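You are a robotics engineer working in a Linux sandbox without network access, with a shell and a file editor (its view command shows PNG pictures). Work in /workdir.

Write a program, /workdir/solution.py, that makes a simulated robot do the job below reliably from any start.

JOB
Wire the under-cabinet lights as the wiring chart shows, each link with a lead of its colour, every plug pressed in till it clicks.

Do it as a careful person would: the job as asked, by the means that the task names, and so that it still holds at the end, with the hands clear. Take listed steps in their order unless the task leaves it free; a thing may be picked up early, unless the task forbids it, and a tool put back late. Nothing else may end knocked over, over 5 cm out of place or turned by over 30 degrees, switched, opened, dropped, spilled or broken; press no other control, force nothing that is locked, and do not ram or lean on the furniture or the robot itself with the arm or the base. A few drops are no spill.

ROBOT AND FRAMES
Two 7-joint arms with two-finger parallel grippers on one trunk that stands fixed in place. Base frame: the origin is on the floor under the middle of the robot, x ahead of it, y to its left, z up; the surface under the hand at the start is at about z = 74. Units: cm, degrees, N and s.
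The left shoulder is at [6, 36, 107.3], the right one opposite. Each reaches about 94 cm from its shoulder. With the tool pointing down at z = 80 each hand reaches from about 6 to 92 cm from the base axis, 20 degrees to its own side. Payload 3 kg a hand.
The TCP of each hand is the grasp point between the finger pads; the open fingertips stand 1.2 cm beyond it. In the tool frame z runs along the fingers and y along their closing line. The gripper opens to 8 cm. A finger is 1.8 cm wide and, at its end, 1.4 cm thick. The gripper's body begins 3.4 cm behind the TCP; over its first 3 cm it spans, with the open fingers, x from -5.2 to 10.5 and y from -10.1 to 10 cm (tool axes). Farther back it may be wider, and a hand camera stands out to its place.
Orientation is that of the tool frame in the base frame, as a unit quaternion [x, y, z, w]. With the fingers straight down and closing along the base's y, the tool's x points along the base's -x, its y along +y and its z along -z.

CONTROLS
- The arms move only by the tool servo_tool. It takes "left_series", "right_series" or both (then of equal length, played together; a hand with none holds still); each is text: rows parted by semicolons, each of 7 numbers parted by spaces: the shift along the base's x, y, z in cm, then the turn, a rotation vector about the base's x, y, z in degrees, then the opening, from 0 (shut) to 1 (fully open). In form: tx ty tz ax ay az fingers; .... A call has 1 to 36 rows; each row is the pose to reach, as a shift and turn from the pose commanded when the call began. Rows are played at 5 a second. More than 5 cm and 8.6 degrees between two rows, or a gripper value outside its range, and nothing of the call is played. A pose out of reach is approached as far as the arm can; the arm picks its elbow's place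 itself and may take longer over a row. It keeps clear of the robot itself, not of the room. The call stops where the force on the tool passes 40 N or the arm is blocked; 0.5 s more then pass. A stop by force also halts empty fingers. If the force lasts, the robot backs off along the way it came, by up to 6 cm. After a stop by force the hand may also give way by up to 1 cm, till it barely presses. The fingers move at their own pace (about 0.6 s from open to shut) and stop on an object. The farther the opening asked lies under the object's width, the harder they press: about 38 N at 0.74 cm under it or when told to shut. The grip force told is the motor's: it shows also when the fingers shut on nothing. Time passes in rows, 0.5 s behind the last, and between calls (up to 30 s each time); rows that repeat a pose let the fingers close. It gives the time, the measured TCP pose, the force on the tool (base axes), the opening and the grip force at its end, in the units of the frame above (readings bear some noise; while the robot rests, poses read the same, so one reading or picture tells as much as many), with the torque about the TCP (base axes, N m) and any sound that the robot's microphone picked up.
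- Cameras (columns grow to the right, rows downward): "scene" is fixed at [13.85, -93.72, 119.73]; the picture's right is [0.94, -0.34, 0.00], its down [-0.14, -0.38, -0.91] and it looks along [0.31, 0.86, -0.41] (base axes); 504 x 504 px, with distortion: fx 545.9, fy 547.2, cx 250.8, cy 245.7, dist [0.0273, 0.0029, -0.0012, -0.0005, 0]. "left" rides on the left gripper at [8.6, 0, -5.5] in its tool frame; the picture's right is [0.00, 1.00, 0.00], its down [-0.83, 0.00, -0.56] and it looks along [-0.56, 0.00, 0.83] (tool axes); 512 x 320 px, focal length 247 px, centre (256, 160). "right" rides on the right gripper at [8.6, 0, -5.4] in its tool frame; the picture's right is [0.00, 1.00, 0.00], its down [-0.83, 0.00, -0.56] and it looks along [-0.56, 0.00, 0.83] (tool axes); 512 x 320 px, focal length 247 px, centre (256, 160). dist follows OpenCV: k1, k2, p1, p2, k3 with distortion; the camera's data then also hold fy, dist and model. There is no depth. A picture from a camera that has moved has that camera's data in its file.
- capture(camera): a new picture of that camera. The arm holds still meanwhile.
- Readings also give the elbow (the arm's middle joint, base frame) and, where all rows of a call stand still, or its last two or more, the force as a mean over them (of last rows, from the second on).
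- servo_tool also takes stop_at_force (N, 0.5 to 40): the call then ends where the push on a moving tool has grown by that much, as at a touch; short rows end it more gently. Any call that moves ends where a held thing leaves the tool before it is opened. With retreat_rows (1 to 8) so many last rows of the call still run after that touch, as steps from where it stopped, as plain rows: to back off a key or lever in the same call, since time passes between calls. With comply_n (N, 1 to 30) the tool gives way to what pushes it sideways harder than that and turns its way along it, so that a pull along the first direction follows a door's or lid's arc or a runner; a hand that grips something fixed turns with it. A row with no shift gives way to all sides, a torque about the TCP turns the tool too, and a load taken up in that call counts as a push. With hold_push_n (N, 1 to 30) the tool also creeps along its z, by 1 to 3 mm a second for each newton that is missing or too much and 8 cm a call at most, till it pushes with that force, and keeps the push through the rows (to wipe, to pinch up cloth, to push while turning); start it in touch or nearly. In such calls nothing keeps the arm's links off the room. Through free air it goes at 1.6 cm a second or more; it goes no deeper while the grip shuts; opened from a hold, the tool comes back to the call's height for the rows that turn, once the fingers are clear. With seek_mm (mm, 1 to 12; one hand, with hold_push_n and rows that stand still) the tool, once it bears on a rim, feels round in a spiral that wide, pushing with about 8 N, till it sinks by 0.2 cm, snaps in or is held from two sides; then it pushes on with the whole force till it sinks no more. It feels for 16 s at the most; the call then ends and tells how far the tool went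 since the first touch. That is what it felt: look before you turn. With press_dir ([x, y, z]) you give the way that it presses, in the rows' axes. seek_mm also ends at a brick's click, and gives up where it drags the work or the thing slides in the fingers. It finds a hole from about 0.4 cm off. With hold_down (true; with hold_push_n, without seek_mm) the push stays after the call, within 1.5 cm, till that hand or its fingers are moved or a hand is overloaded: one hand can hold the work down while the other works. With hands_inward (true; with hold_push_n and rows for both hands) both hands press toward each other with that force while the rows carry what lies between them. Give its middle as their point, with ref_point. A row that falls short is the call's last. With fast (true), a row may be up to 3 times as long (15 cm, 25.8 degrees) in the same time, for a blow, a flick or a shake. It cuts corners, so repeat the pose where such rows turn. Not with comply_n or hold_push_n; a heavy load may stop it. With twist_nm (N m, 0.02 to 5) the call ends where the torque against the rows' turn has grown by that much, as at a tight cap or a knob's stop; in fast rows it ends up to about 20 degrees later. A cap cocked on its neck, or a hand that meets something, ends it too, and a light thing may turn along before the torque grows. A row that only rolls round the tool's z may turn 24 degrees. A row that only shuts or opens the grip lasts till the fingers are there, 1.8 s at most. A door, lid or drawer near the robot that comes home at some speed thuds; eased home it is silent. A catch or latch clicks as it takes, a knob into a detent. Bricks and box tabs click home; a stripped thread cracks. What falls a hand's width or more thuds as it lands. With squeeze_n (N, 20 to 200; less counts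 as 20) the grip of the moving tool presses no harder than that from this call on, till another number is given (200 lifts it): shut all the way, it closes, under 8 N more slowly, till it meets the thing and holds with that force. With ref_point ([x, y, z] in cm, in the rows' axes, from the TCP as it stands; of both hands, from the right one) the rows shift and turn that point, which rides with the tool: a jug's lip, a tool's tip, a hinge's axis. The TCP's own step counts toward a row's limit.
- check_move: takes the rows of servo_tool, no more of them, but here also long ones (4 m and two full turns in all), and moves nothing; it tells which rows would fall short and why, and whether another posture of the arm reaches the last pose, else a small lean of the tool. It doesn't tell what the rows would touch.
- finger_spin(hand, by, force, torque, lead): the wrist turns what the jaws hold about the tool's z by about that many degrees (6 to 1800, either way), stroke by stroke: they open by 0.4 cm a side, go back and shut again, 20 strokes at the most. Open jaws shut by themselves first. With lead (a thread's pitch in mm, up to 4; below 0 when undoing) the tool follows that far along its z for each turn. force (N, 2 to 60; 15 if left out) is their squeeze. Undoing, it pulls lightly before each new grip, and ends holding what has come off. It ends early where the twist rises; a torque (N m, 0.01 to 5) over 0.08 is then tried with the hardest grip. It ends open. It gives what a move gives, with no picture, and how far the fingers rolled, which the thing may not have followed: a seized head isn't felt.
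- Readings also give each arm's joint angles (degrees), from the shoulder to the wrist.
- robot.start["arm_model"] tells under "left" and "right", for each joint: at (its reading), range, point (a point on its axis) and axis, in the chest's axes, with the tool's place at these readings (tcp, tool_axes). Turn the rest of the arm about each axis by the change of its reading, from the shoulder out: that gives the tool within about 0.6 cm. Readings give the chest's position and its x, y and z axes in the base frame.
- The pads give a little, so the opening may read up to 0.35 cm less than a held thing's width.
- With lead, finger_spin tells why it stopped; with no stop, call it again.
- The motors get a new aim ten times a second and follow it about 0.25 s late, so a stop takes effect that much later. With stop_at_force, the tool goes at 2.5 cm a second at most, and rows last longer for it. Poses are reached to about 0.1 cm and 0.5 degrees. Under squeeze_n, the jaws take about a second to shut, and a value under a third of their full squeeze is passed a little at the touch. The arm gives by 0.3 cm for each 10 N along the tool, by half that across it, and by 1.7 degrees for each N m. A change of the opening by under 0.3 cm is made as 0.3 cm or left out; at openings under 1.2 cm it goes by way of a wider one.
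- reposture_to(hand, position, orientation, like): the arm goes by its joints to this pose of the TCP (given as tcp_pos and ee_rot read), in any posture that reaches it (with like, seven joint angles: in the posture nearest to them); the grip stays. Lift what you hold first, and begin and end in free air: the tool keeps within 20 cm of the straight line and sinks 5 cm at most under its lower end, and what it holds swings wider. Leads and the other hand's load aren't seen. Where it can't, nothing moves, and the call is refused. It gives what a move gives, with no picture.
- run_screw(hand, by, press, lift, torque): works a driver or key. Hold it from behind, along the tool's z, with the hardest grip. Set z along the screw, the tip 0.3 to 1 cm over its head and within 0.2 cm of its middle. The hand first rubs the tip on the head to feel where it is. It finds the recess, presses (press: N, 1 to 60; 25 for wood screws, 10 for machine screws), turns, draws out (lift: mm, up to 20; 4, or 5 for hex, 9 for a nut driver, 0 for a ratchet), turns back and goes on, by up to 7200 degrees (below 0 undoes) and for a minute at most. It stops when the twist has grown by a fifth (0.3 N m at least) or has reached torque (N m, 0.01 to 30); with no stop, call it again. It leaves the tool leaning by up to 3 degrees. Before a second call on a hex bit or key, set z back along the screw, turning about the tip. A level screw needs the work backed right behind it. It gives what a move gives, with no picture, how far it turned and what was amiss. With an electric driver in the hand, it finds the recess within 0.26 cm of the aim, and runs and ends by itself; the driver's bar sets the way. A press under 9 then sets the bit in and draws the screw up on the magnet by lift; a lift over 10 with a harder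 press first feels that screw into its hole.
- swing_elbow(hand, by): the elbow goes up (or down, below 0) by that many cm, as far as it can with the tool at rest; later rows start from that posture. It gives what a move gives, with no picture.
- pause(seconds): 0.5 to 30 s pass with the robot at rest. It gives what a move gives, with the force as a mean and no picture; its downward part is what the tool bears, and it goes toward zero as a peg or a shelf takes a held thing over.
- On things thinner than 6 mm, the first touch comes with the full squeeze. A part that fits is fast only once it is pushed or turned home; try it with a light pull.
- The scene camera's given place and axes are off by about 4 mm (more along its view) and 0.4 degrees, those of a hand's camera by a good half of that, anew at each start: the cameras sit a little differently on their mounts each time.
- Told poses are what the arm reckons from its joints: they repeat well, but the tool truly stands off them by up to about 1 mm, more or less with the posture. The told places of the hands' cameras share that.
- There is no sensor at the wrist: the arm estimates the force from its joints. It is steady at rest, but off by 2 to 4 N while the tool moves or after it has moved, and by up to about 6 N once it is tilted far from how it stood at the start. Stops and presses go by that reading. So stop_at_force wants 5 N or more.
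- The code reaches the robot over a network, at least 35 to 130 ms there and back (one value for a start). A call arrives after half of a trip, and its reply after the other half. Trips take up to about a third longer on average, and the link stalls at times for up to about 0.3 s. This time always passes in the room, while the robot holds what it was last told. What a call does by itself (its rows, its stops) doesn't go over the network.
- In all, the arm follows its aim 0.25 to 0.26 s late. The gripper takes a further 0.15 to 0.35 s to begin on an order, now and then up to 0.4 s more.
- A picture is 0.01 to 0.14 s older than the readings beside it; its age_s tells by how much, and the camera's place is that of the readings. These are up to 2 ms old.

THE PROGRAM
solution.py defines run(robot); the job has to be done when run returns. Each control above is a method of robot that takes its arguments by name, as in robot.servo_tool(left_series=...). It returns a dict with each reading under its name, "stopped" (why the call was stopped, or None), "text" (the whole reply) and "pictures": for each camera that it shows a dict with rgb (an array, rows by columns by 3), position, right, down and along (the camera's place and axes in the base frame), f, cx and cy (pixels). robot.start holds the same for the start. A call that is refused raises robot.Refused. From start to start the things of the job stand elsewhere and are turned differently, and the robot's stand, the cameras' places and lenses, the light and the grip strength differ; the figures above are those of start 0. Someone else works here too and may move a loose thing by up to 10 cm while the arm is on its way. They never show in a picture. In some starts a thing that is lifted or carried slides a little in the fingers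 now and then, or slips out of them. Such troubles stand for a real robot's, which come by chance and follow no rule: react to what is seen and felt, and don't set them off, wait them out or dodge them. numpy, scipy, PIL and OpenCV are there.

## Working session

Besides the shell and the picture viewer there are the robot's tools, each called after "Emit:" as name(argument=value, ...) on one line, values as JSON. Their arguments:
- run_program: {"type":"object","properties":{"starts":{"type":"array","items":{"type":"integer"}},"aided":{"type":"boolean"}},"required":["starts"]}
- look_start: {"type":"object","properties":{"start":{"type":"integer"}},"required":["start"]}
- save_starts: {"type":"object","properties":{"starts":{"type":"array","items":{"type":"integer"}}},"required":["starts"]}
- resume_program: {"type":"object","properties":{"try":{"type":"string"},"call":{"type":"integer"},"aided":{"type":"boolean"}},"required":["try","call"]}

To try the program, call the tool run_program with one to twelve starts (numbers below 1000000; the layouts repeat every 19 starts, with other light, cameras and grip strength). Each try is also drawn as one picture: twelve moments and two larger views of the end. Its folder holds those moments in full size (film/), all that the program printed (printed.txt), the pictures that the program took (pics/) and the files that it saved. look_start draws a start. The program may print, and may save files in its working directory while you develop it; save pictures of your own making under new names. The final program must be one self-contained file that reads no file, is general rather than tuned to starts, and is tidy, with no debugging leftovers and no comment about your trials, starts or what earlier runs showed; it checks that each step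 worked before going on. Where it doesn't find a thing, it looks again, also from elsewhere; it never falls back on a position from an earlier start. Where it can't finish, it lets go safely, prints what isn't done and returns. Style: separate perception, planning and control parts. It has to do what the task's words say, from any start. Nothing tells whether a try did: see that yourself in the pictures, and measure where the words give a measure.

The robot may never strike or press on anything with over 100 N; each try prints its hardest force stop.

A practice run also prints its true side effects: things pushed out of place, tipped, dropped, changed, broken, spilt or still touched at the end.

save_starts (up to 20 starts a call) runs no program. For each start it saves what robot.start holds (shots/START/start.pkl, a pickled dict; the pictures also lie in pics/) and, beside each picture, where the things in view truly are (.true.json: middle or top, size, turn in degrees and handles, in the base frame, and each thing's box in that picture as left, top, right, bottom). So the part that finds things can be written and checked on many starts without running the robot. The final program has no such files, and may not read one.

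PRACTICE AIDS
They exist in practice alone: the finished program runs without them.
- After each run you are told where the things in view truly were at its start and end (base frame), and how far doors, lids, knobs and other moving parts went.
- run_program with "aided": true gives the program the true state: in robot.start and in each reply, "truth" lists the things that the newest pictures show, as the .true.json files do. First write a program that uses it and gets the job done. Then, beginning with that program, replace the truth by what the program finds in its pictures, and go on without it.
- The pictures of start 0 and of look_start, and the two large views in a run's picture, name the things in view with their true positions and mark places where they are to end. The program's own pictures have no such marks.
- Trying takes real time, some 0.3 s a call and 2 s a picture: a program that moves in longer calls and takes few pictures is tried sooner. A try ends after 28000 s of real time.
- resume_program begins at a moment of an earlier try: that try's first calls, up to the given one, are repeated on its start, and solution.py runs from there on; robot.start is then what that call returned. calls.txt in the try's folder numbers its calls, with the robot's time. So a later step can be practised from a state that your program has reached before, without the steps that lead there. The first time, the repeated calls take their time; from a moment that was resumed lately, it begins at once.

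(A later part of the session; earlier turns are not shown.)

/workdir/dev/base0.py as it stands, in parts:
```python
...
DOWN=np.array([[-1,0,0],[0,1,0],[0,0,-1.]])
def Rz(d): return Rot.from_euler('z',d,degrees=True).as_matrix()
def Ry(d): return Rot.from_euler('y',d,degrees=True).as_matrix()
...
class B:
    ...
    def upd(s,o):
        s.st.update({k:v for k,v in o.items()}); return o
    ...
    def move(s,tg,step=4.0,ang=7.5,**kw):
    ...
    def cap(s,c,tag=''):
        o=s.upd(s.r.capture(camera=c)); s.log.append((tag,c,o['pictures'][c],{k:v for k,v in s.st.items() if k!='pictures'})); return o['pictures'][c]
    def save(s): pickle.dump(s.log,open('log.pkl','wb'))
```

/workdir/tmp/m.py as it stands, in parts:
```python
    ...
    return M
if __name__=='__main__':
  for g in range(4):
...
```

```bash
cd /workdir; ls -R runs/002_start0; cat runs/002_start0/printed.txt | head -40; tail -30 runs/002_start0/printed.txt; head runs/002_start0/calls.txt
```

```text
runs/002_start0:
calls.txt
film
film.png
log.pkl
pics
printed.txt
solution.py

runs/002_start0/film:
00_0s.png
01_0s.png
02_5s.png
03_5s.png
04_11s.png
05_11s.png
06_17s.png
07_17s.png
08_17s.png
09_17s.png
10_17s.png
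11_17s.png

runs/002_start0/pics:
000_left.json
000_left.png
000_right.json
000_right.png
000_scene.json
000_scene.png
002_left.json
002_left.png
003_right.json
003_right.png
005_left.json
005_left.png
006_right.json
006_right.png
009_left.json
009_left.png
010_right.json
010_right.png
012_left.json
012_left.png
013_right.json
013_right.png
015_left.json
015_left.png
016_right.json
016_right.png
019_left.json
019_left.png
020_right.json
020_right.png
022_left.json
022_left.png
023_right.json
023_right.png
025_right.json
025_right.png
028_left.json
028_left.png
029_right.json
029_right.png
030_scene.json
030_scene.png
/workdir/runs/002_start0 3.13.15 (main, Aug  5 2026, 12:25:43) [GCC 15.3.0] ['Refused', '_answer', '_n', 'start']
move 6 rows stopped None t 2.0 pics []
    left [ 49.96  25.02 100.03] err [-0.04  0.02  0.03] 0.18 F [0.6, -1.7, -0.4] w 8.01 q [10.9, 3.1, 1.0, 123.0, 5.2, 78.4, 9.7]
    right [ 49.97 -24.96  99.98] err [-0.03  0.04 -0.02] 0.21 F [-0.9, 1.0, 0.6] w 8.01 q [6.2, 3.1, 5.8, 123.0, 4.9, 78.2, 10.2]
time_s: 2.0
left_tcp_pos: [49.96, 25.02, 100.03]
left_ee_rot: [0.001, 0.976, -0.001, -0.217]
left_contact_force: [0.6, -1.7, -0.4]
left_wrist_torque: [0.28, 0.04, -0.08]
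left_gripper_width: 8.01
left_finger_force: 0.1
left_joint angles: [10.9, 3.1, 1.0, 123.0, 5.2, 78.4, 9.7]
left_elbow: [15.71, 34.0, 138.4]
right_tcp_pos: [49.97, -24.96, 99.98]
right_ee_rot: [0.001, 0.977, 0.0, -0.215]
right_contact_force: [-0.9, 1.0, 0.6]
right_wrist_torque: [0.1, -0.18, 0.02]
right_gripper_width: 8.01
right_finger_force: 0.0
right_joint angles: [6.2, 3.1, 5.8, 123.0, 4.9, 78.2, 10.2]
right_elbow: [15.79, -34.12, 138.42]
left joints allow a turn about the tool's z of: [210.0, -100.0]
right joints allow a turn about the tool's z of: [100.0, -220.0]
chest position: [-0.02, 0.0, 107.29]
chest axes: [[1.0, 0.0001, 0.0001], [-0.0001, 1.0, 0.0001], [-0.0001, -0.0001, 1.0]]
dict_keys(['stopped', 'text', 'time_s', 'left_tcp_pos', 'left_ee_rot', 'left_contact_force', 'left_wrist_torque', 'left_gripper_width', 'left_finger_force', 'left_joint angles', 'left_elbow', 'right_tcp_pos', 'right_ee_rot', 'right_contact_force', 'right_wrist_torque', 'right_gripper_width', 'right_finger_force', 'right_joint angles', 'right_elbow', "left joints allow a turn about the tool's z of", "right joints allow a turn about the tool's z of", 'chest position', 'chest axes', 'truth', 'pictures'])
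move 5 rows stopped None t 3.7 pics []
    left [54.02 21.96 89.98] err [ 0.02 -0.04 -0.02] 0.33 F [0.6, 0.0, 1.2] w 8.01 q [11.7, 24.4, 2.0, 109.6, 6.7, 79.4, 10.8]
    right [ 53.99 -38.06  90.07] err [-0.01 -0.06  0.07] 0.27 F [-1.2, 1.4, 1.6] w 8.01 q [-1.3, 22.0, -0.8, 113.2, -0.8, 79.0, -1.8]
move 5 rows stopped None t 5.3 pics []
    left [52.02 22.06 85.97] err [ 0.02  0.06 -0.03] 0.26 F [-0.1, 0.0, 1.3] w 8.01 q [15.5, 10.9, 1.2, 141.3, 0.1, 27.9, 16.7]
    right [ 52.08 -37.96  86.03] err [0.08 0.04 0.03] 0.36 F [-0.5, -0.6, -0.1] w 8.01 q [-1.5, 8.3, -0.8, 145.0, -0.4, 26.7, -2.1]
move 5 rows stopped None t 7.1 pics []
    left [53.96  9.96 90.  ] err [-0.04 -0.04  0.  ] 0.12 F [0.2, -0.6, 0.4] w 8.01 q [17.5, 30.2, 7.4, 100.6, 10.0, 80.8, 20.3]
    right [ 53.98 -28.06  89.98] err [-0.02 -0.06 -0.02] 0.36 F [-1.1, 2.1, -0.7] w 8.01 q [4.1, 22.6, 4.0, 112.4, 2.9, 78.8, 6.4]
move 5 rows stopped None t 8.8 pics []
    left [52.1  10.03 86.03] err [0.1  0.03 0.03] 0.26 F [-1.1, 0.4, 0.1] w 8.01 q [25.2, 16.9, 4.1, 131.7, -2.6, 31.5, 31.5]
    right [ 52.02 -27.89  85.96] err [ 0.02  0.11 -0.04] 0.47 F [1.4, -0.2, 0.3] w 8.01 q [6.1, 9.2, 3.7, 144.1, -0.6, 26.6, 10.5]
move 5 rows stopped None t 10.6 pics []
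    left [ 5.389e+01 -7.000e-02  8.994e+01] err [-0.11 -0.07 -0.06] 0.23 F [0.4, -0.9, 0.9] w 8.01 q [22.8, 38.3, 10.9, 88.0, 11.1, 83.5, 28.8]
left joints allow a turn about the tool's z of: [210.0, -100.0]
right joints allow a turn about the tool's z of: [100.0, -220.0]
chest position: [-0.02, 0.0, 107.29]
chest axes: [[1.0, 0.0001, 0.0001], [-0.0001, 1.0, 0.0001], [-0.0001, -0.0001, 1.0]]
dict_keys(['stopped', 'text', 'time_s', 'left_tcp_pos', 'left_ee_rot', 'left_contact_force', 'left_wrist_torque', 'left_gripper_width', 'left_finger_force', 'left_joint angles', 'left_elbow', 'right_tcp_pos', 'right_ee_rot', 'right_contact_force', 'right_wrist_torque', 'right_gripper_width', 'right_finger_force', 'right_joint angles', 'right_elbow', "left joints allow a turn about the tool's z of", "right joints allow a turn about the tool's z of", 'chest position', 'chest axes', 'truth', 'pictures'])
move 5 rows stopped None t 3.7 pics []
    left [54.02 21.96 89.98] err [ 0.02 -0.04 -0.02] 0.33 F [0.6, 0.0, 1.2] w 8.01 q [11.7, 24.4, 2.0, 109.6, 6.7, 79.4, 10.8]
    right [ 53.99 -38.06  90.07] err [-0.01 -0.06  0.07] 0.27 F [-1.2, 1.4, 1.6] w 8.01 q [-1.3, 22.0, -0.8, 113.2, -0.8, 79.0, -1.8]
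move 5 rows stopped None t 5.3 pics []
    left [52.02 22.06 85.97] err [ 0.02  0.06 -0.03] 0.26 F [-0.1, 0.0, 1.3] w 8.01 q [15.5, 10.9, 1.2, 141.3, 0.1, 27.9, 16.7]
    right [ 52.08 -37.96  86.03] err [0.08 0.04 0.03] 0.36 F [-0.5, -0.6, -0.1] w 8.01 q [-1.5, 8.3, -0.8, 145.0, -0.4, 26.7, -2.1]
move 5 rows stopped None t 7.1 pics []
    left [53.96  9.96 90.  ] err [-0.04 -0.04  0.  ] 0.12 F [0.2, -0.6, 0.4] w 8.01 q [17.5, 30.2, 7.4, 100.6, 10.0, 80.8, 20.3]
    right [ 53.98 -28.06  89.98] err [-0.02 -0.06 -0.02] 0.36 F [-1.1, 2.1, -0.7] w 8.01 q [4.1, 22.6, 4.0, 112.4, 2.9, 78.8, 6.4]
move 5 rows stopped None t 8.8 pics []
    left [52.1  10.03 86.03] err [0.1  0.03 0.03] 0.26 F [-1.1, 0.4, 0.1] w 8.01 q [25.2, 16.9, 4.1, 131.7, -2.6, 31.5, 31.5]
    right [ 52.02 -27.89  85.96] err [ 0.02  0.11 -0.04] 0.47 F [1.4, -0.2, 0.3] w 8.01 q [6.1, 9.2, 3.7, 144.1, -0.6, 26.6, 10.5]
move 5 rows stopped None t 10.6 pics []
    left [ 5.389e+01 -7.000e-02  8.994e+01] err [-0.11 -0.07 -0.06] 0.23 F [0.4, -0.9, 0.9] w 8.01 q [22.8, 38.3, 10.9, 88.0, 11.1, 83.5, 28.8]
    right [ 54.02 -40.13  89.96] err [ 0.02 -0.13 -0.04] 0.47 F [-0.9, 0.8, -0.5] w 8.01 q [-2.3, 22.3, -1.8, 112.8, -1.6, 79.3, -3.6]
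move 5 rows stopped None t 12.2 pics []
    left [52.1   0.1  86.06] err [0.1  0.1  0.06] 0.4 F [0.6, 0.1, 1.2] w 8.01 q [32.6, 23.9, 5.3, 120.2, -3.7, 35.9, 40.6]
    right [ 51.94 -39.95  86.09] err [-0.06  0.05  0.09] 0.11 F [1.7, 0.3, -0.3] w 8.01 q [-3.3, 8.2, -1.6, 145.1, 0.6, 26.5, -5.4]
move 9 rows stopped None t 14.7 pics []
    left [ 49.87  29.91 100.02] err [-0.13 -0.09  0.02] 0.26 F [0.4, -1.5, 0.6] w 8.01 q [10.1, 1.8, -3.5, 124.7, 3.0, 78.4, 5.2]
    right [ 50.02 -14.01  91.9 ] err [ 0.02 -0.01 -0.1 ] 0.27 F [0.3, -0.4, -1.0] w 8.01 q [12.4, 15.5, 11.3, 120.0, 7.2, 68.1, 20.0]
move 6 rows stopped None t 16.7 pics []
    left [39.99 23.04 81.97] err [-0.01  0.04 -0.03] 0.34 F [-0.8, 0.0, 1.1] w 8.01 q [16.9, 4.6, 3.6, 162.0, -1.2, 13.6, 21.9]
    right [ 43.94 -19.02  80.05] err [-0.06 -0.02  0.05] 0.43 F [0.8, 0.0, 0.5] w 8.01 q [16.7, 13.9, 6.1, 152.5, -5.8, 13.4, 28.2]
taken
1 2.0 s servo_tool
2 2.0 s capture
3 2.1 s capture
4 3.7 s servo_tool
5 3.7 s capture
6 3.8 s capture
7 5.3 s servo_tool
8 5.4 s capture
9 5.4 s capture
10 7.1 s servo_tool
```

View /workdir/runs/002_start0/film.png

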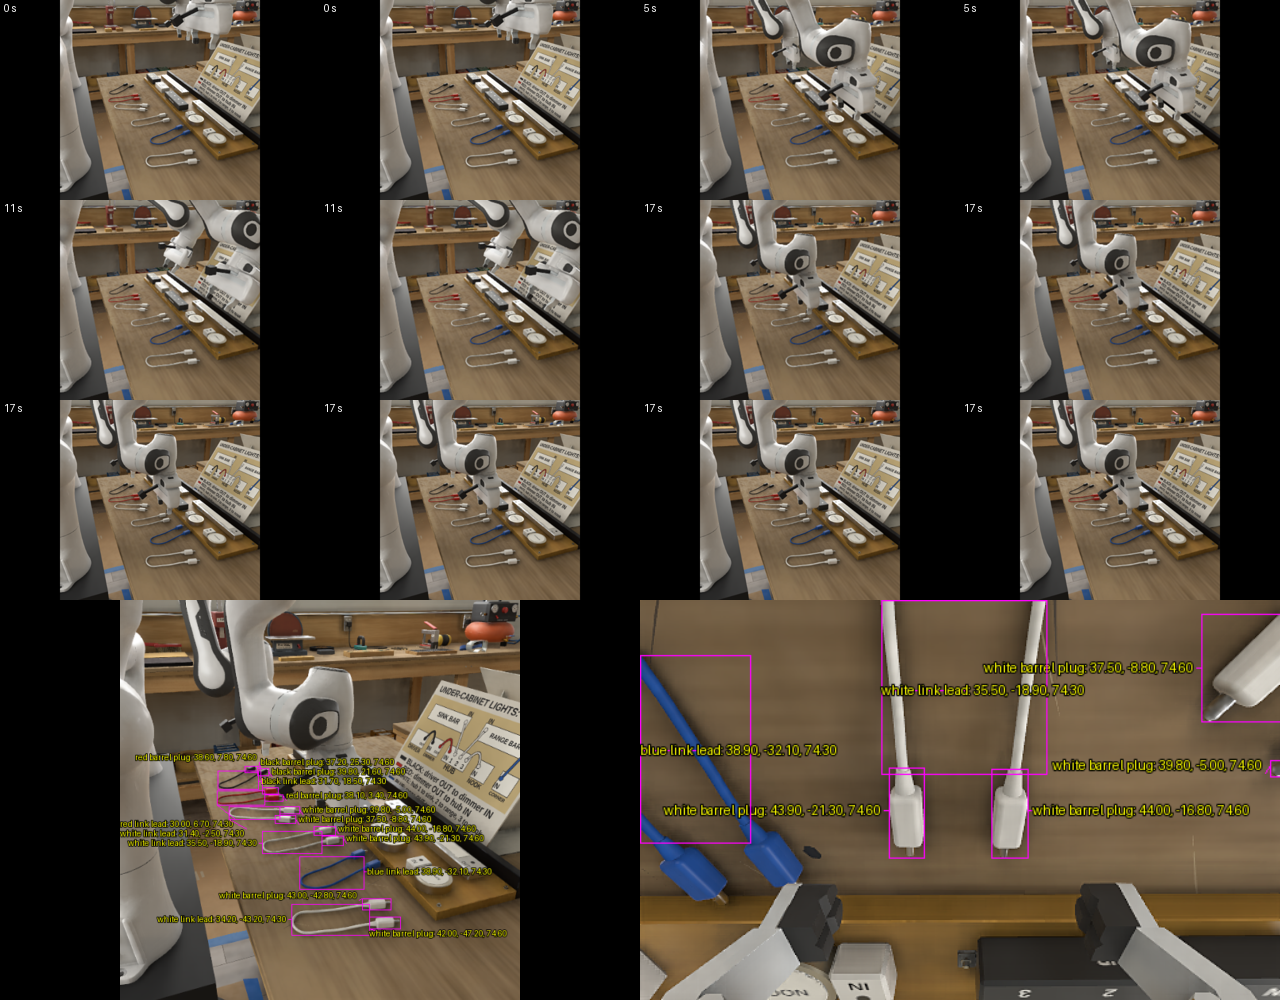

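```bash
cd /workdir; cat > dev/vu.py <<'E'
import pickle, numpy as np, cv2, sys
def mont(ims, cols):
    h=max(i.shape[0] for i in ims); w=max(i.shape[1] for i in ims)
    rows=(len(ims)+cols-1)//cols
    M=np.zeros((rows*h,cols*w,3),np.uint8)
    for k,i in enumerate(ims):
        M[(k//cols)*h:(k//cols)*h+i.shape[0],(k%cols)*w:(k%cols)*w+i.shape[1]]=i
    return M
def show(L,idx,out,cols=3,flip=True,sc=1):
    ims=[]
    for k in idx:
        im=L[k][2]['rgb'][:,:,::-1]
        if flip and L[k][1]!='scene': im=im[::-1,::-1]
        im=cv2.resize(np.ascontiguousarray(im),None,fx=sc,fy=sc,interpolation=cv2.INTER_CUBIC)
        cv2.putText(im,f'{k} {L[k][1][0]} {L[k][0]}',(5,18),0,0.55,(0,255,255),2)
        ims.append(im)
    cv2.imwrite(out,mont(ims,cols))
if __name__=='__main__':
    L=pickle.load(open(sys.argv[1]+'/log.pkl','rb'))
    idx=eval(sys.argv[2]) if len(sys.argv)>2 else range(len(L))
    idx=[i for i in idx if i<len(L)]
    show(L,idx,'tmp/v.png',int(sys.argv[3]) if len(sys.argv)>3 else 3,sc=float(sys.argv[4]) if len(sys.argv)>4 else 1)
    print(len(L))
E
python3 dev/vu.py runs/002_start0 "range(17)" 3
```

```text
18
```

View /workdir/tmp/v.png

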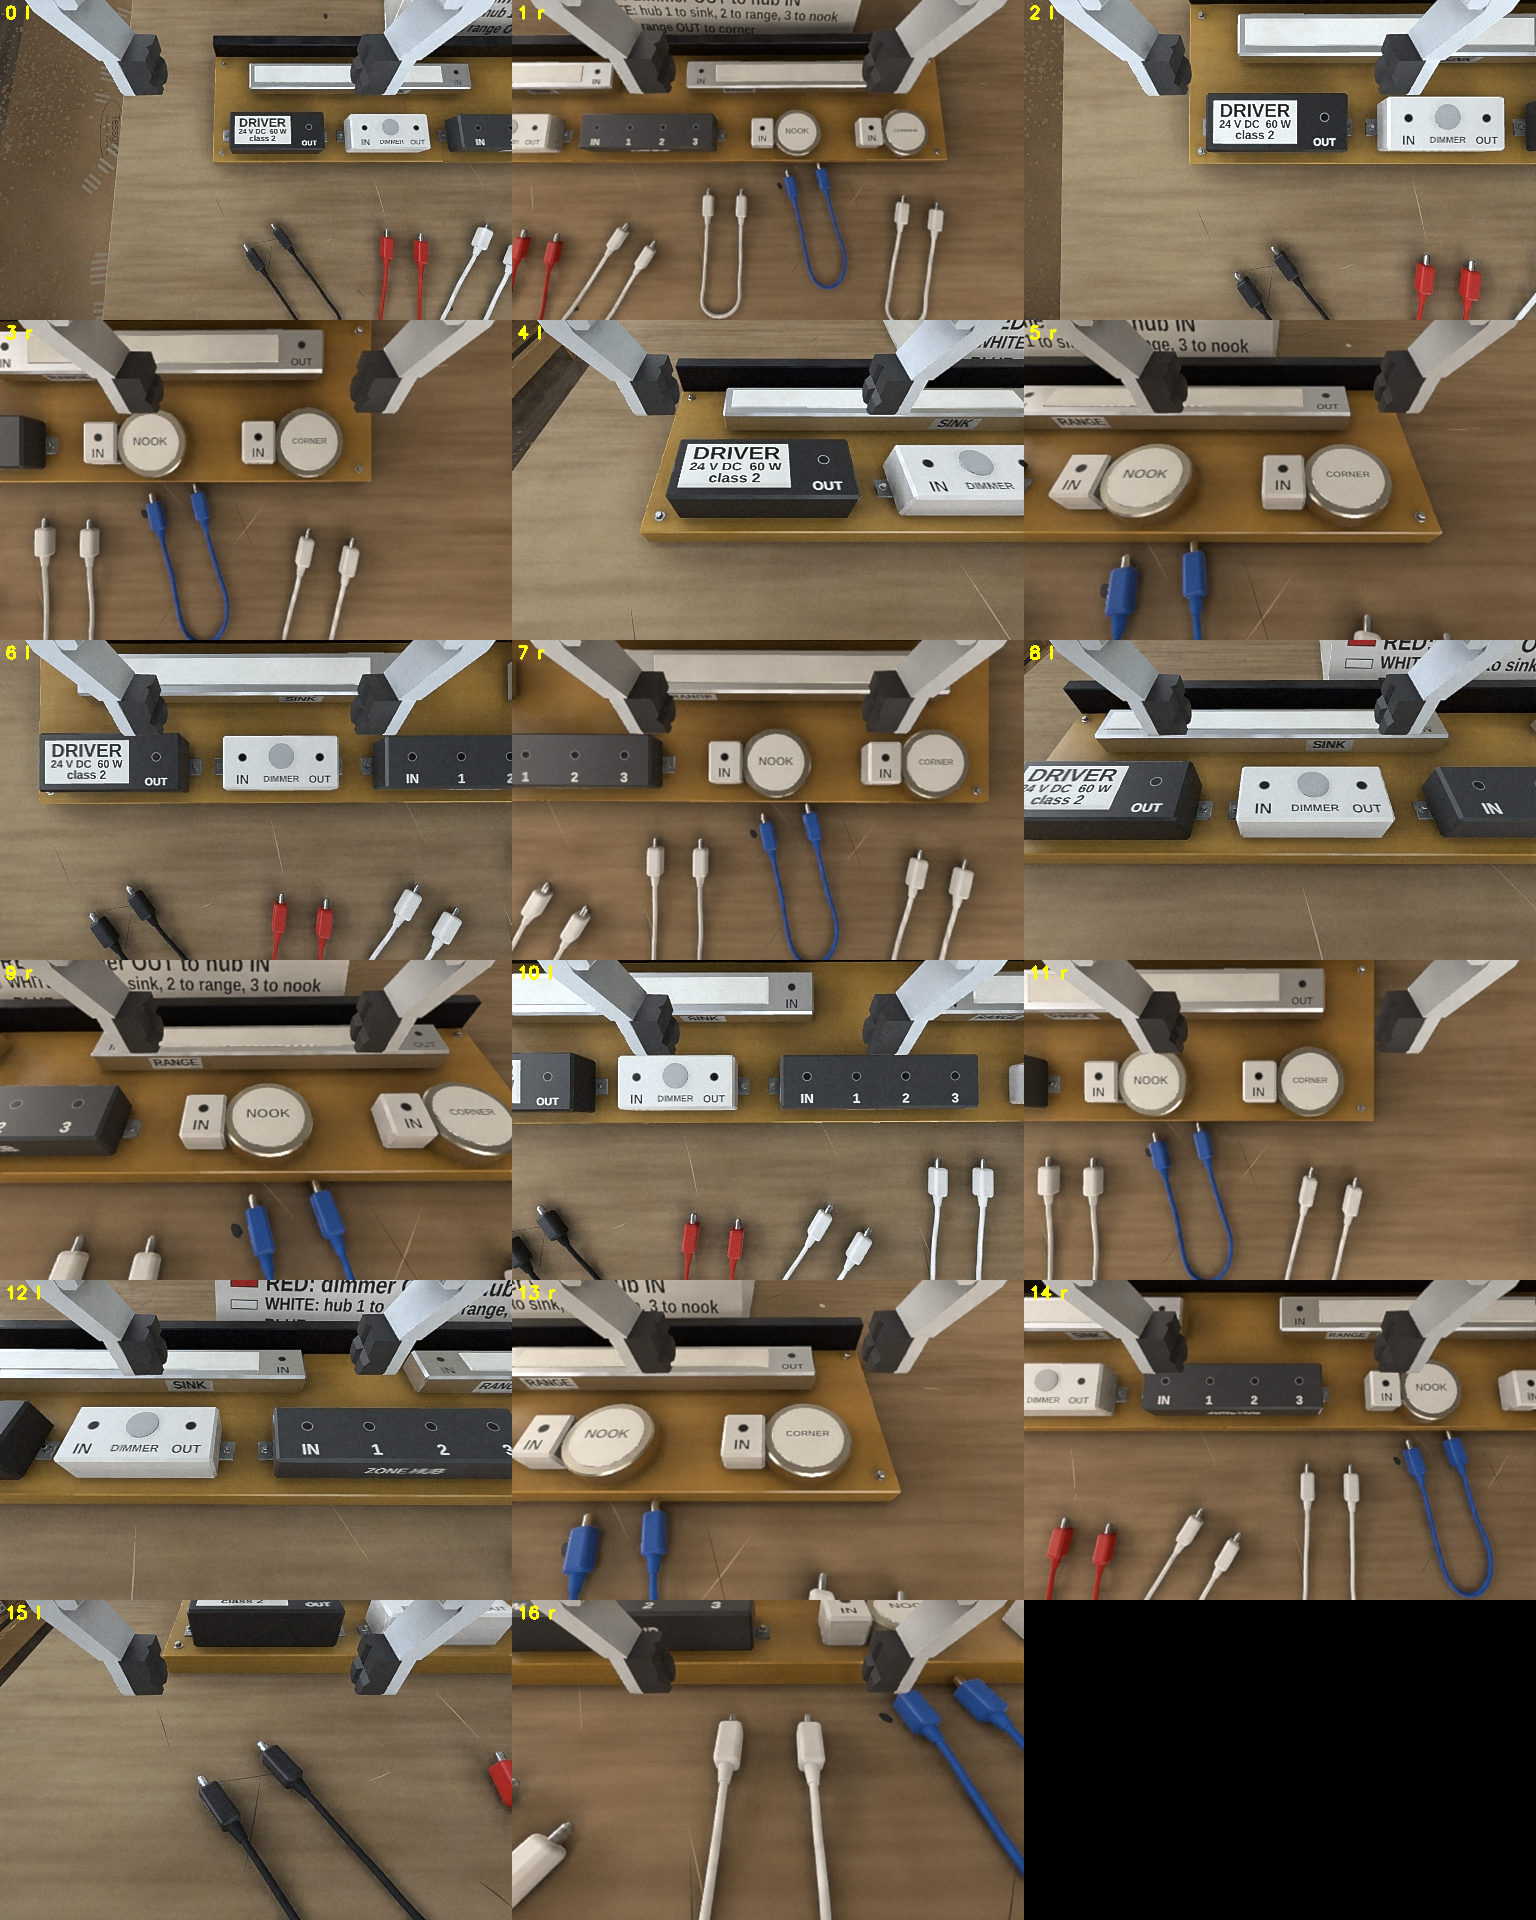

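```bash
cd /workdir; cat > tmp/tri.py <<'E'
import pickle,numpy as np,cv2
L=pickle.load(open('runs/002_start0/log.pkl','rb'))
S={'drv':{0:(309,127),2:(300,117),4:(311,139),6:(156,116),8:(132,141),10:(35,116)},
'dimI':{0:(364,127),2:(384,118),4:(416,143),6:(242,117),8:(240,145),10:(124,117),12:(93,145)},
'dimO':{0:(416,128),2:(462,118),6:(319,117),8:(337,145),10:(202,117),12:(191,145)},
'hubI':{0:(483,128),6:(412,116),8:(454,144),10:(295,116),12:(307,146),1:(84,127),14:(141,100)},
'hub1':{6:(461,116),10:(344,116),12:(369,146),1:(117,127),14:(186,100),7:(14,115)},
'hub2':{10:(393,116),12:(431,146),1:(150,127),14:(230,100),7:(63,115),9:(16,144)},
'hub3':{10:(443,116),12:(493,146),1:(183,127),14:(275,101),7:(112,115),9:(77,144)},
'nook':{1:(250,128),3:(98,117),5:(59,148),7:(213,118),9:(203,148),11:(74,117),13:(29,148),14:(363,103)},
'corn':{1:(359,128),3:(258,117),5:(260,148),7:(373,118),9:(404,148),11:(235,117),13:(230,148)},
'sink':{0:(456,72),10:(280,26),12:(282,78),1:(85,71)},
'rngI':{1:(189,71),3:(5,26),12:(441,78),14:(275,28)},
'rngO':{3:(301,25),5:(301,75),9:(418,73),11:(278,24),13:(279,75)},
'cornerFL':{0:(213,161),2:(165,163),4:(129,214)},
'cornerFR':{1:(435,159),3:(370,161),5:(417,214),7:(476,161),11:(349,160),13:(389,213)},
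'railTL':{0:(213,36),4:(164,40),8:(39,42)},
'railTR':{1:(432,34),9:(481,36),13:(351,38)},
'screwFL':{0:(221,152),2:(177,151),4:(147,195)},
'screwBR':{3:(359,10),11:(337,8),13:(335,75)},
}
def ray(p,u,v):
    d=p['along']+p['right']*(u-p['cx'])/p['f']+p['down']*(v-p['cy'])/p['f']; return p['position'],d/np.linalg.norm(d)
def proj(p,X):
    d=X-p['position']; z=d@p['along']; return np.array([p['cx']+p['f']*(d@p['right'])/z,p['cy']+p['f']*(d@p['down'])/z])
def tri(obs):
    A=np.zeros((3,3));b=np.zeros(3)
    for o,d in obs:
        M=np.eye(3)-np.outer(d,d);A+=M;b+=M@o
    return np.linalg.solve(A,b)
if __name__=='__main__':
  for n,o in S.items():
    out=[]
    for side in ('left','right',None):
        ob={k:(511-u+.5,319-v+.5) for k,(u,v) in o.items() if side is None or L[k][1]==side}
        if len(ob)<2: out.append('      -       '); continue
        X=tri([ray(L[k][2],*uv) for k,uv in ob.items()])
        out.append(str(np.round(X,2))+' %.1f'%np.sqrt(np.mean([np.sum((proj(L[k][2],X)-uv)**2) for k,uv in ob.items()])))
    print(n,*out)
E
python3 tmp/tri.py; python3 - <<'E'
import pickle,cv2,numpy as np
L=pickle.load(open('/workdir/runs/002_start0/log.pkl','rb'))
a=L[16][2]['rgb'][::-1,::-1,::-1][90:220,170:350]
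b=L[15][2]['rgb'][::-1,::-1,::-1][120:250,170:350]
c=L[12][2]['rgb'][::-1,::-1,::-1][100:230,160:340]
d=L[12][2]['rgb'][::-1,::-1,::-1][0:130,40:220]
M=np.vstack([np.hstack([a,b]),np.hstack([c,d])])
cv2.imwrite('/workdir/tmp/v.png',cv2.resize(M,None,fx=4,fy=4,interpolation=cv2.INTER_CUBIC))
E
```

```text
drv [53.64 18.24 78.82] 1.1       -        [53.64 18.24 78.82] 1.1
dimI [53.66 11.08 78.37] 0.9       -        [53.66 11.08 78.37] 0.9
dimO [53.62  4.48 78.37] 1.2       -        [53.62  4.48 78.37] 1.2
hubI [53.53 -3.36 78.69] 2.9 [53.82 -3.23 78.28] 0.4 [53.6  -3.41 78.61] 2.5
hub1 [53.61 -7.58 78.44] 0.5 [53.71 -7.55 78.47] 0.7 [53.66 -7.57 78.48] 0.8
hub2 [ 53.56 -11.67  78.54] 0.6 [ 53.76 -11.65  78.32] 0.7 [ 53.68 -11.73  78.43] 1.1
hub3 [ 53.56 -15.85  78.55] 1.3 [ 53.71 -15.87  78.36] 0.4 [ 53.65 -15.92  78.46] 0.9
nook       -        [ 53.66 -24.38  77.88] 1.3 [ 53.66 -24.38  77.88] 1.3
corn       -        [ 53.69 -38.32  77.79] 1.3 [ 53.69 -38.32  77.79] 1.3
sink [61.59 -2.25 77.74] 0.6       -        [61.61 -2.24 77.78] 0.8
rngI       -        [ 61.79 -16.09  77.7 ] 0.6 [ 61.72 -16.14  77.79] 0.8
rngO       -        [ 61.69 -42.08  77.86] 0.2 [ 61.69 -42.08  77.86] 0.2
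cornerFL [49.78 30.68 75.51] 1.2       -        [49.78 30.68 75.51] 1.2
cornerFR       -        [ 49.88 -49.12  75.69] 1.2 [ 49.88 -49.12  75.69] 1.2
railTL [66.19 30.7  78.45] 1.0       -        [66.19 30.7  78.45] 1.0
railTR       -        [ 66.44 -49.2   78.5 ] 2.5 [ 66.44 -49.2   78.5 ] 2.5
screwFL [50.92 29.48 76.05] 0.9       -        [50.92 29.48 76.05] 0.9
screwBR       -        [ 64.13 -47.87  76.04] 0.8 [ 64.13 -47.87  76.04] 0.8
```

View /workdir/tmp/v.png

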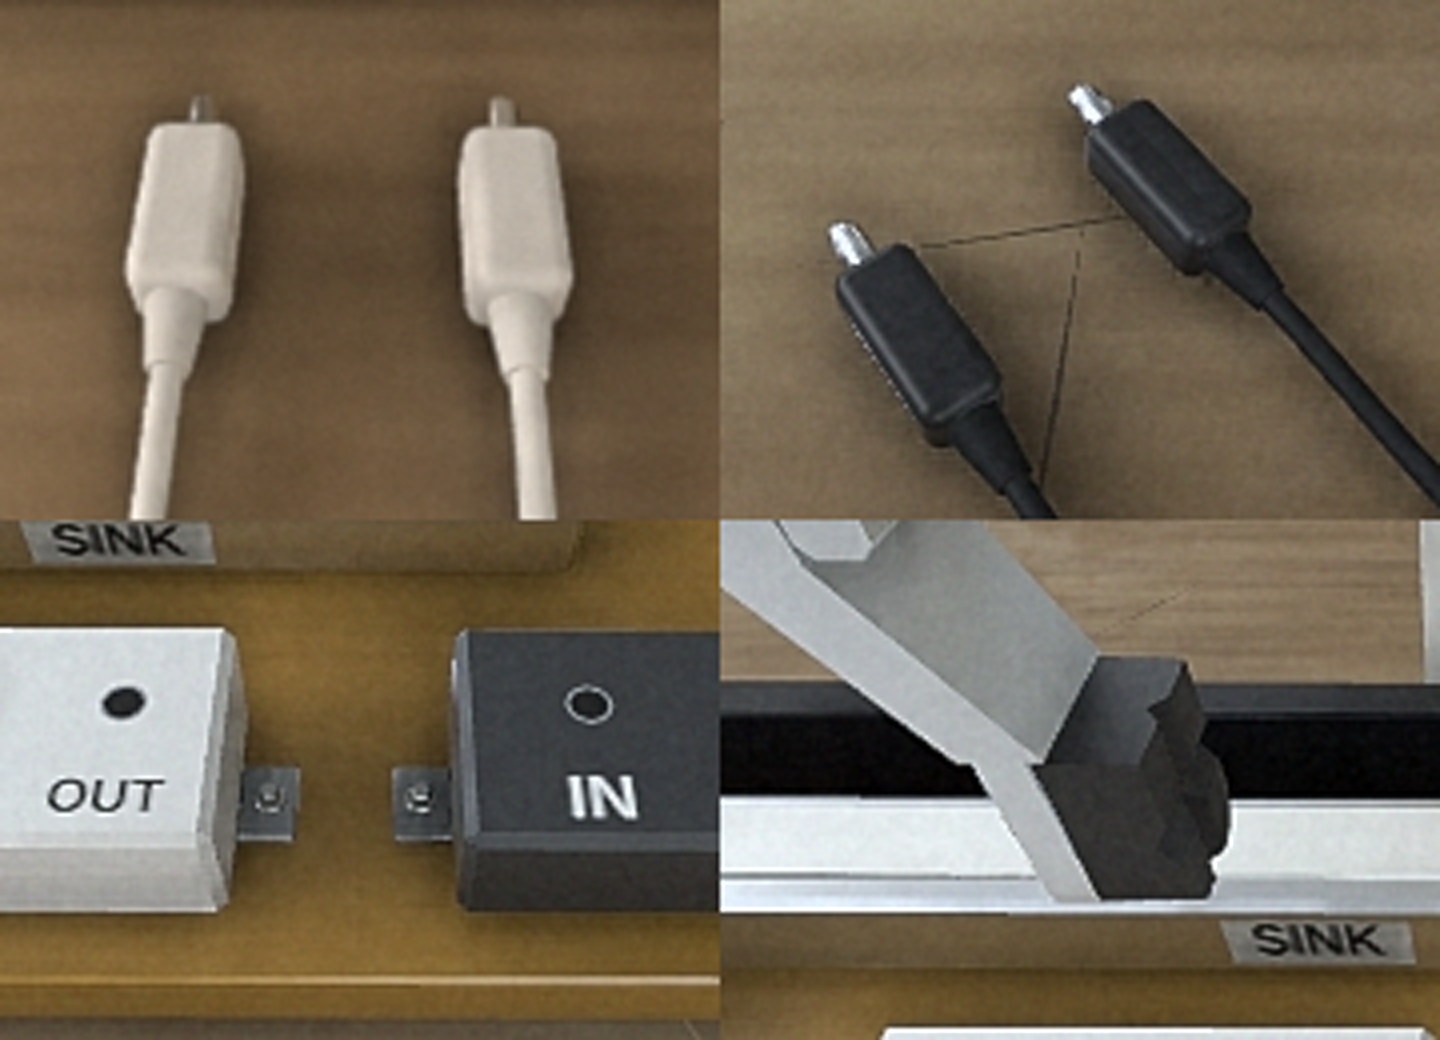

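```bash
cd /workdir; cat >> dev/base0.py <<'E'
def frame(z,x):
    z=np.array(z,float);z/=np.linalg.norm(z);x=np.array(x,float);x=x-z*(x@z);x/=np.linalg.norm(x);return np.c_[x,np.cross(z,x),z]
def repost(b,h,p,R,like=None):
    kw={} if like is None else {'like':list(like)}
    try:
        o=b.upd(b.r.reposture_to(hand=h,position=[float(v) for v in p],orientation=[float(v) for v in Rot.from_matrix(R).as_quat()],**kw))
        print('repost',h,o['stopped'],o[h+'_tcp_pos'],o[h+'_joint angles'],o['time_s'])
        return True
    except b.r.Refused as e:
        print('refused',e); return False
E
cat dev/base0.py > solution.py; cat >> solution.py <<'E'
def run(robot):
    b=B(robot)
    # left hand is looked at by right camera
    b.move({'left':([45,8,100],DOWN,0.16),'right':([45,-30,104],DOWN)})
    Rl=Rz(90)@Ry(-40)@DOWN
    b.move({'right':([45,-14,106],Rz(90)@Ry(-50)@DOWN)})
    b.cap('right')
    b.move({'left':([45,8,100],Rz(-45)@DOWN)})
    b.cap('right')
    b.move({'left':([45,4,100],Rz(-90)@DOWN)})
    b.cap('right')
    b.move({'left':([45,4,100],Rz(80)@DOWN)})
    b.cap('right')
    b.move({'left':([45,30,100],DOWN),'right':([45,-30,104],DOWN)})
    # probe: camera-low tilts on the free table beside the board
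    for t in (0,20,35,45):
        R=Ry(-t)@DOWN
        b.move({'right':([52,-58,88],R,0.16)})
        b.move({'right':([52,-58,82],R)})
        o=b.move({'right':([52,-58,74],R)},step=0.3,stop_at_force=6)
        print('camlow tilt',t,o['right_tcp_pos'],o['right_contact_force'],o['right_wrist_torque'])
        b.cap('scene')
        b.move({'right':([52,-58,88],R)})
    b.move({'right':([52,-58,92],DOWN)})
    for t in (30,45,55,62):
        R=Ry(t)@DOWN
        b.move({'right':([40,-58,88],R,0.16)})
        b.move({'right':([40,-58,80],R)})
        o=b.move({'right':([40,-58,74],R)},step=0.3,stop_at_force=6)
        print('camhigh tilt',t,o['right_tcp_pos'],o['right_contact_force'],o['right_wrist_torque'])
        b.cap('scene')
        b.move({'right':([40,-58,88],R)})
    b.save()
E
```

```text
(no output)
```

Emit:
run_program(starts=[0], aided=true)

```text
start 0: the program ran to its end; ended at 87 s after 51 calls; force stops 0; side effects: none; picture: runs/003_start0/film.png
truly, at the start (base frame, cm): black link lead middle [31.7, 18.5, 74.3]; black barrel plug middle [37.2, 25.3, 74.6], turned -54.0 degrees; black barrel plug middle [39.8, 21.6, 74.6], turned -54.0 degrees; red link lead middle [30.0, 6.7, 74.3]; red barrel plug middle [38.6, 7.8, 74.6], turned -97.0 degrees; red barrel plug middle [38.1, 3.4, 74.6], turned -97.0 degrees; white link lead middle [31.4, -2.5, 74.3]; white barrel plug middle [39.8, -5.0, 74.6], turned -121.0 degrees; white barrel plug middle [37.5, -8.8, 74.6], turned -121.0 degrees; white link lead middle [35.5, -18.9, 74.3]; white barrel plug middle [44.0, -16.8, 74.6], turned -91.0 degrees; white barrel plug middle [43.9, -21.3, 74.6], turned -91.0 degrees; white link lead middle [34.2, -43.2, 74.3];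 white barrel plug middle [43.0, -42.8, 74.6], turned -102.0 degrees; white barrel plug middle [42.0, -47.2, 74.6], turned -102.0 degrees; blue link lead middle [38.9, -32.1, 74.3]
truly, at the end (base frame, cm): black link lead middle [31.7, 18.5, 74.3]; black barrel plug middle [37.2, 25.3, 74.6], turned -54.0 degrees; black barrel plug middle [39.8, 21.6, 74.6], turned -54.0 degrees; red link lead middle [30.0, 6.7, 74.3]; red barrel plug middle [38.6, 7.8, 74.6], turned -97.0 degrees; red barrel plug middle [38.1, 3.4, 74.6], turned -97.0 degrees; white link lead middle [31.4, -2.5, 74.3]; white barrel plug middle [39.8, -5.0, 74.6], turned -121.0 degrees; white barrel plug middle [37.5, -8.8, 74.6], turned -121.0 degrees; white link lead middle [35.5, -18.9, 74.3]; white barrel plug middle [44.0, -16.8, 74.6], turned -91.0 degrees; white barrel plug middle [43.9, -21.3, 74.6], turned -91.0 degrees; white link lead middle [34.2, -43.2, 74.3]; white barrel plug middle [43.0, -42.8, 74.6], turned -102.0 degrees; white barrel plug middle [42.0, -47.2, 74.6], turned -102.0 degrees; blue link lead middle [38.9, -32.1, 74.3]
124.9, -14.8, 68.9, -15.3]
move 20 rows stopped stopped in row 17 (right hand): the force on the tool changed by as much as was asked; the commanded pose now lies on the row's line, as far along as the tool got t 69.7 pics []
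    right [ 40.   -58.01  75.49] err [ 0.   -0.01  1.49] 0.26 F [-0.8, 3.0, 1.7] w 1.29 q [-16.6, 35.1, -8.7, 123.0, -14.4, 64.4, -14.5]
camhigh tilt 45 [40.0, -58.01, 75.49] [-0.8, 3.0, 1.7] [0.07, -0.17, 0.09]
move 4 rows stopped None t 71.2 pics []
    right [ 39.96 -57.98  87.98] err [-0.04  0.02 -0.02] 0.49 F [-0.5, 2.2, -0.3] w 1.29 q [-15.3, 18.0, -9.8, 126.2, -15.0, 77.8, -16.7]
move 2 rows stopped None t 72.2 pics []
    right [ 40.05 -57.96  88.08] err [0.05 0.04 0.08] 0.13 F [-1.5, 2.9, 0.7] w 1.29 q [-14.0, 24.7, -9.6, 118.8, -16.1, 88.7, -16.4]
move 3 rows stopped None t 73.3 pics []
    right [ 40.04 -58.01  79.94] err [ 0.04 -0.01 -0.06] 0.18 F [-1.2, 2.5, 0.6] w 1.29 q [-14.8, 35.0, -9.1, 117.0, -15.2, 80.5, -14.8]
move 20 rows stopped stopped in row 17 (right hand): the force on the tool changed by as much as was asked; the commanded pose now lies on the row's line, as far along as the tool got t 77.2 pics []
    right [ 39.96 -58.    75.66] err [-0.04  0.    1.66] 0.08 F [-1.7, 2.6, 1.7] w 1.29 q [-15.3, 40.6, -8.7, 115.4, -14.7, 76.4, -14.2]
camhigh tilt 55 [39.96, -58.0, 75.66] [-1.7, 2.6, 1.7] [0.04, -0.17, -0.14]
move 4 rows stopped None t 78.6 pics []
    right [ 39.96 -58.04  88.06] err [-0.04 -0.04  0.06] 0.14 F [-1.3, 1.9, -1.8] w 1.29 q [-13.8, 24.5, -10.0, 119.2, -16.1, 88.4, -16.6]
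move 1 rows stopped None t 80.1 pics []
    right [ 40.02 -57.94  87.91] err [ 0.02  0.06 -0.09] 0.22 F [-2.0, 3.1, 0.0] w 1.29 q [-13.0, 29.3, -10.0, 114.3, -16.6, 95.3, -16.8]
move 2 rows stopped None t 81.8 pics []
    right [ 39.96 -58.08  80.06] err [-0.04 -0.08  0.06] 0.45 F [0.3, 2.5, -0.3] w 1.29 q [-13.9, 39.4, -9.4, 111.8, -15.5, 88.2, -15.4]
move 21 rows stopped stopped in row 14 (right hand): the force on the tool changed by as much as was asked; the commanded pose now lies on the row's line, as far along as the tool got t 85.3 pics []
    right [ 40.05 -58.    76.5 ] err [0.05 0.   2.5 ] 0.29 F [-2.2, 2.6, -1.5] w 1.29 q [-14.1, 44.2, -9.1, 109.8, -15.0, 85.5, -14.3]
camhigh tilt 62 [40.05, -58.0, 76.5] [-2.2, 2.6, -1.5] [-0.01, -0.1, 0.03]
move 3 rows stopped None t 86.6 pics []
    right [ 39.93 -57.99  87.98] err [-0.07  0.01 -0.02] 0.3 F [-1.2, 2.4, -1.5] w 1.29 q [-12.6, 29.0, -10.5, 114.7, -16.7, 95.0, -16.5]
```

```bash
cd /workdir; grep -E "tilt" runs/003_start0/printed.txt; python3 dev/vu.py runs/003_start0 "[0,1,2,3]" 2 1.8; cp tmp/v.png tmp/v1.png;  python3 dev/vu.py runs/003_start0 "range(4,12)" 4 0.9
```

```text
camlow tilt 0 [52.01, -58.02, 75.22] [-0.3, -0.7, 0.3] [0.14, -0.1, 0.13]
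camlow tilt 20 [51.93, -58.04, 75.46] [0.1, -1.0, 0.6] [-0.03, 0.02, 0.13]
camlow tilt 35 [51.97, -58.03, 75.51] [0.5, -1.8, 1.0] [0.02, 0.06, 0.29]
camlow tilt 45 [51.98, -58.03, 77.24] [1.5, -3.6, -0.4] [-0.07, 0.08, 0.39]
camhigh tilt 30 [40.04, -58.0, 75.49] [-1.4, 1.9, -0.2] [-0.14, -0.26, -0.07]
camhigh tilt 45 [40.0, -58.01, 75.49] [-0.8, 3.0, 1.7] [0.07, -0.17, 0.09]
camhigh tilt 55 [39.96, -58.0, 75.66] [-1.7, 2.6, 1.7] [0.04, -0.17, -0.14]
camhigh tilt 62 [40.05, -58.0, 76.5] [-2.2, 2.6, -1.5] [-0.01, -0.1, 0.03]
12
12
```

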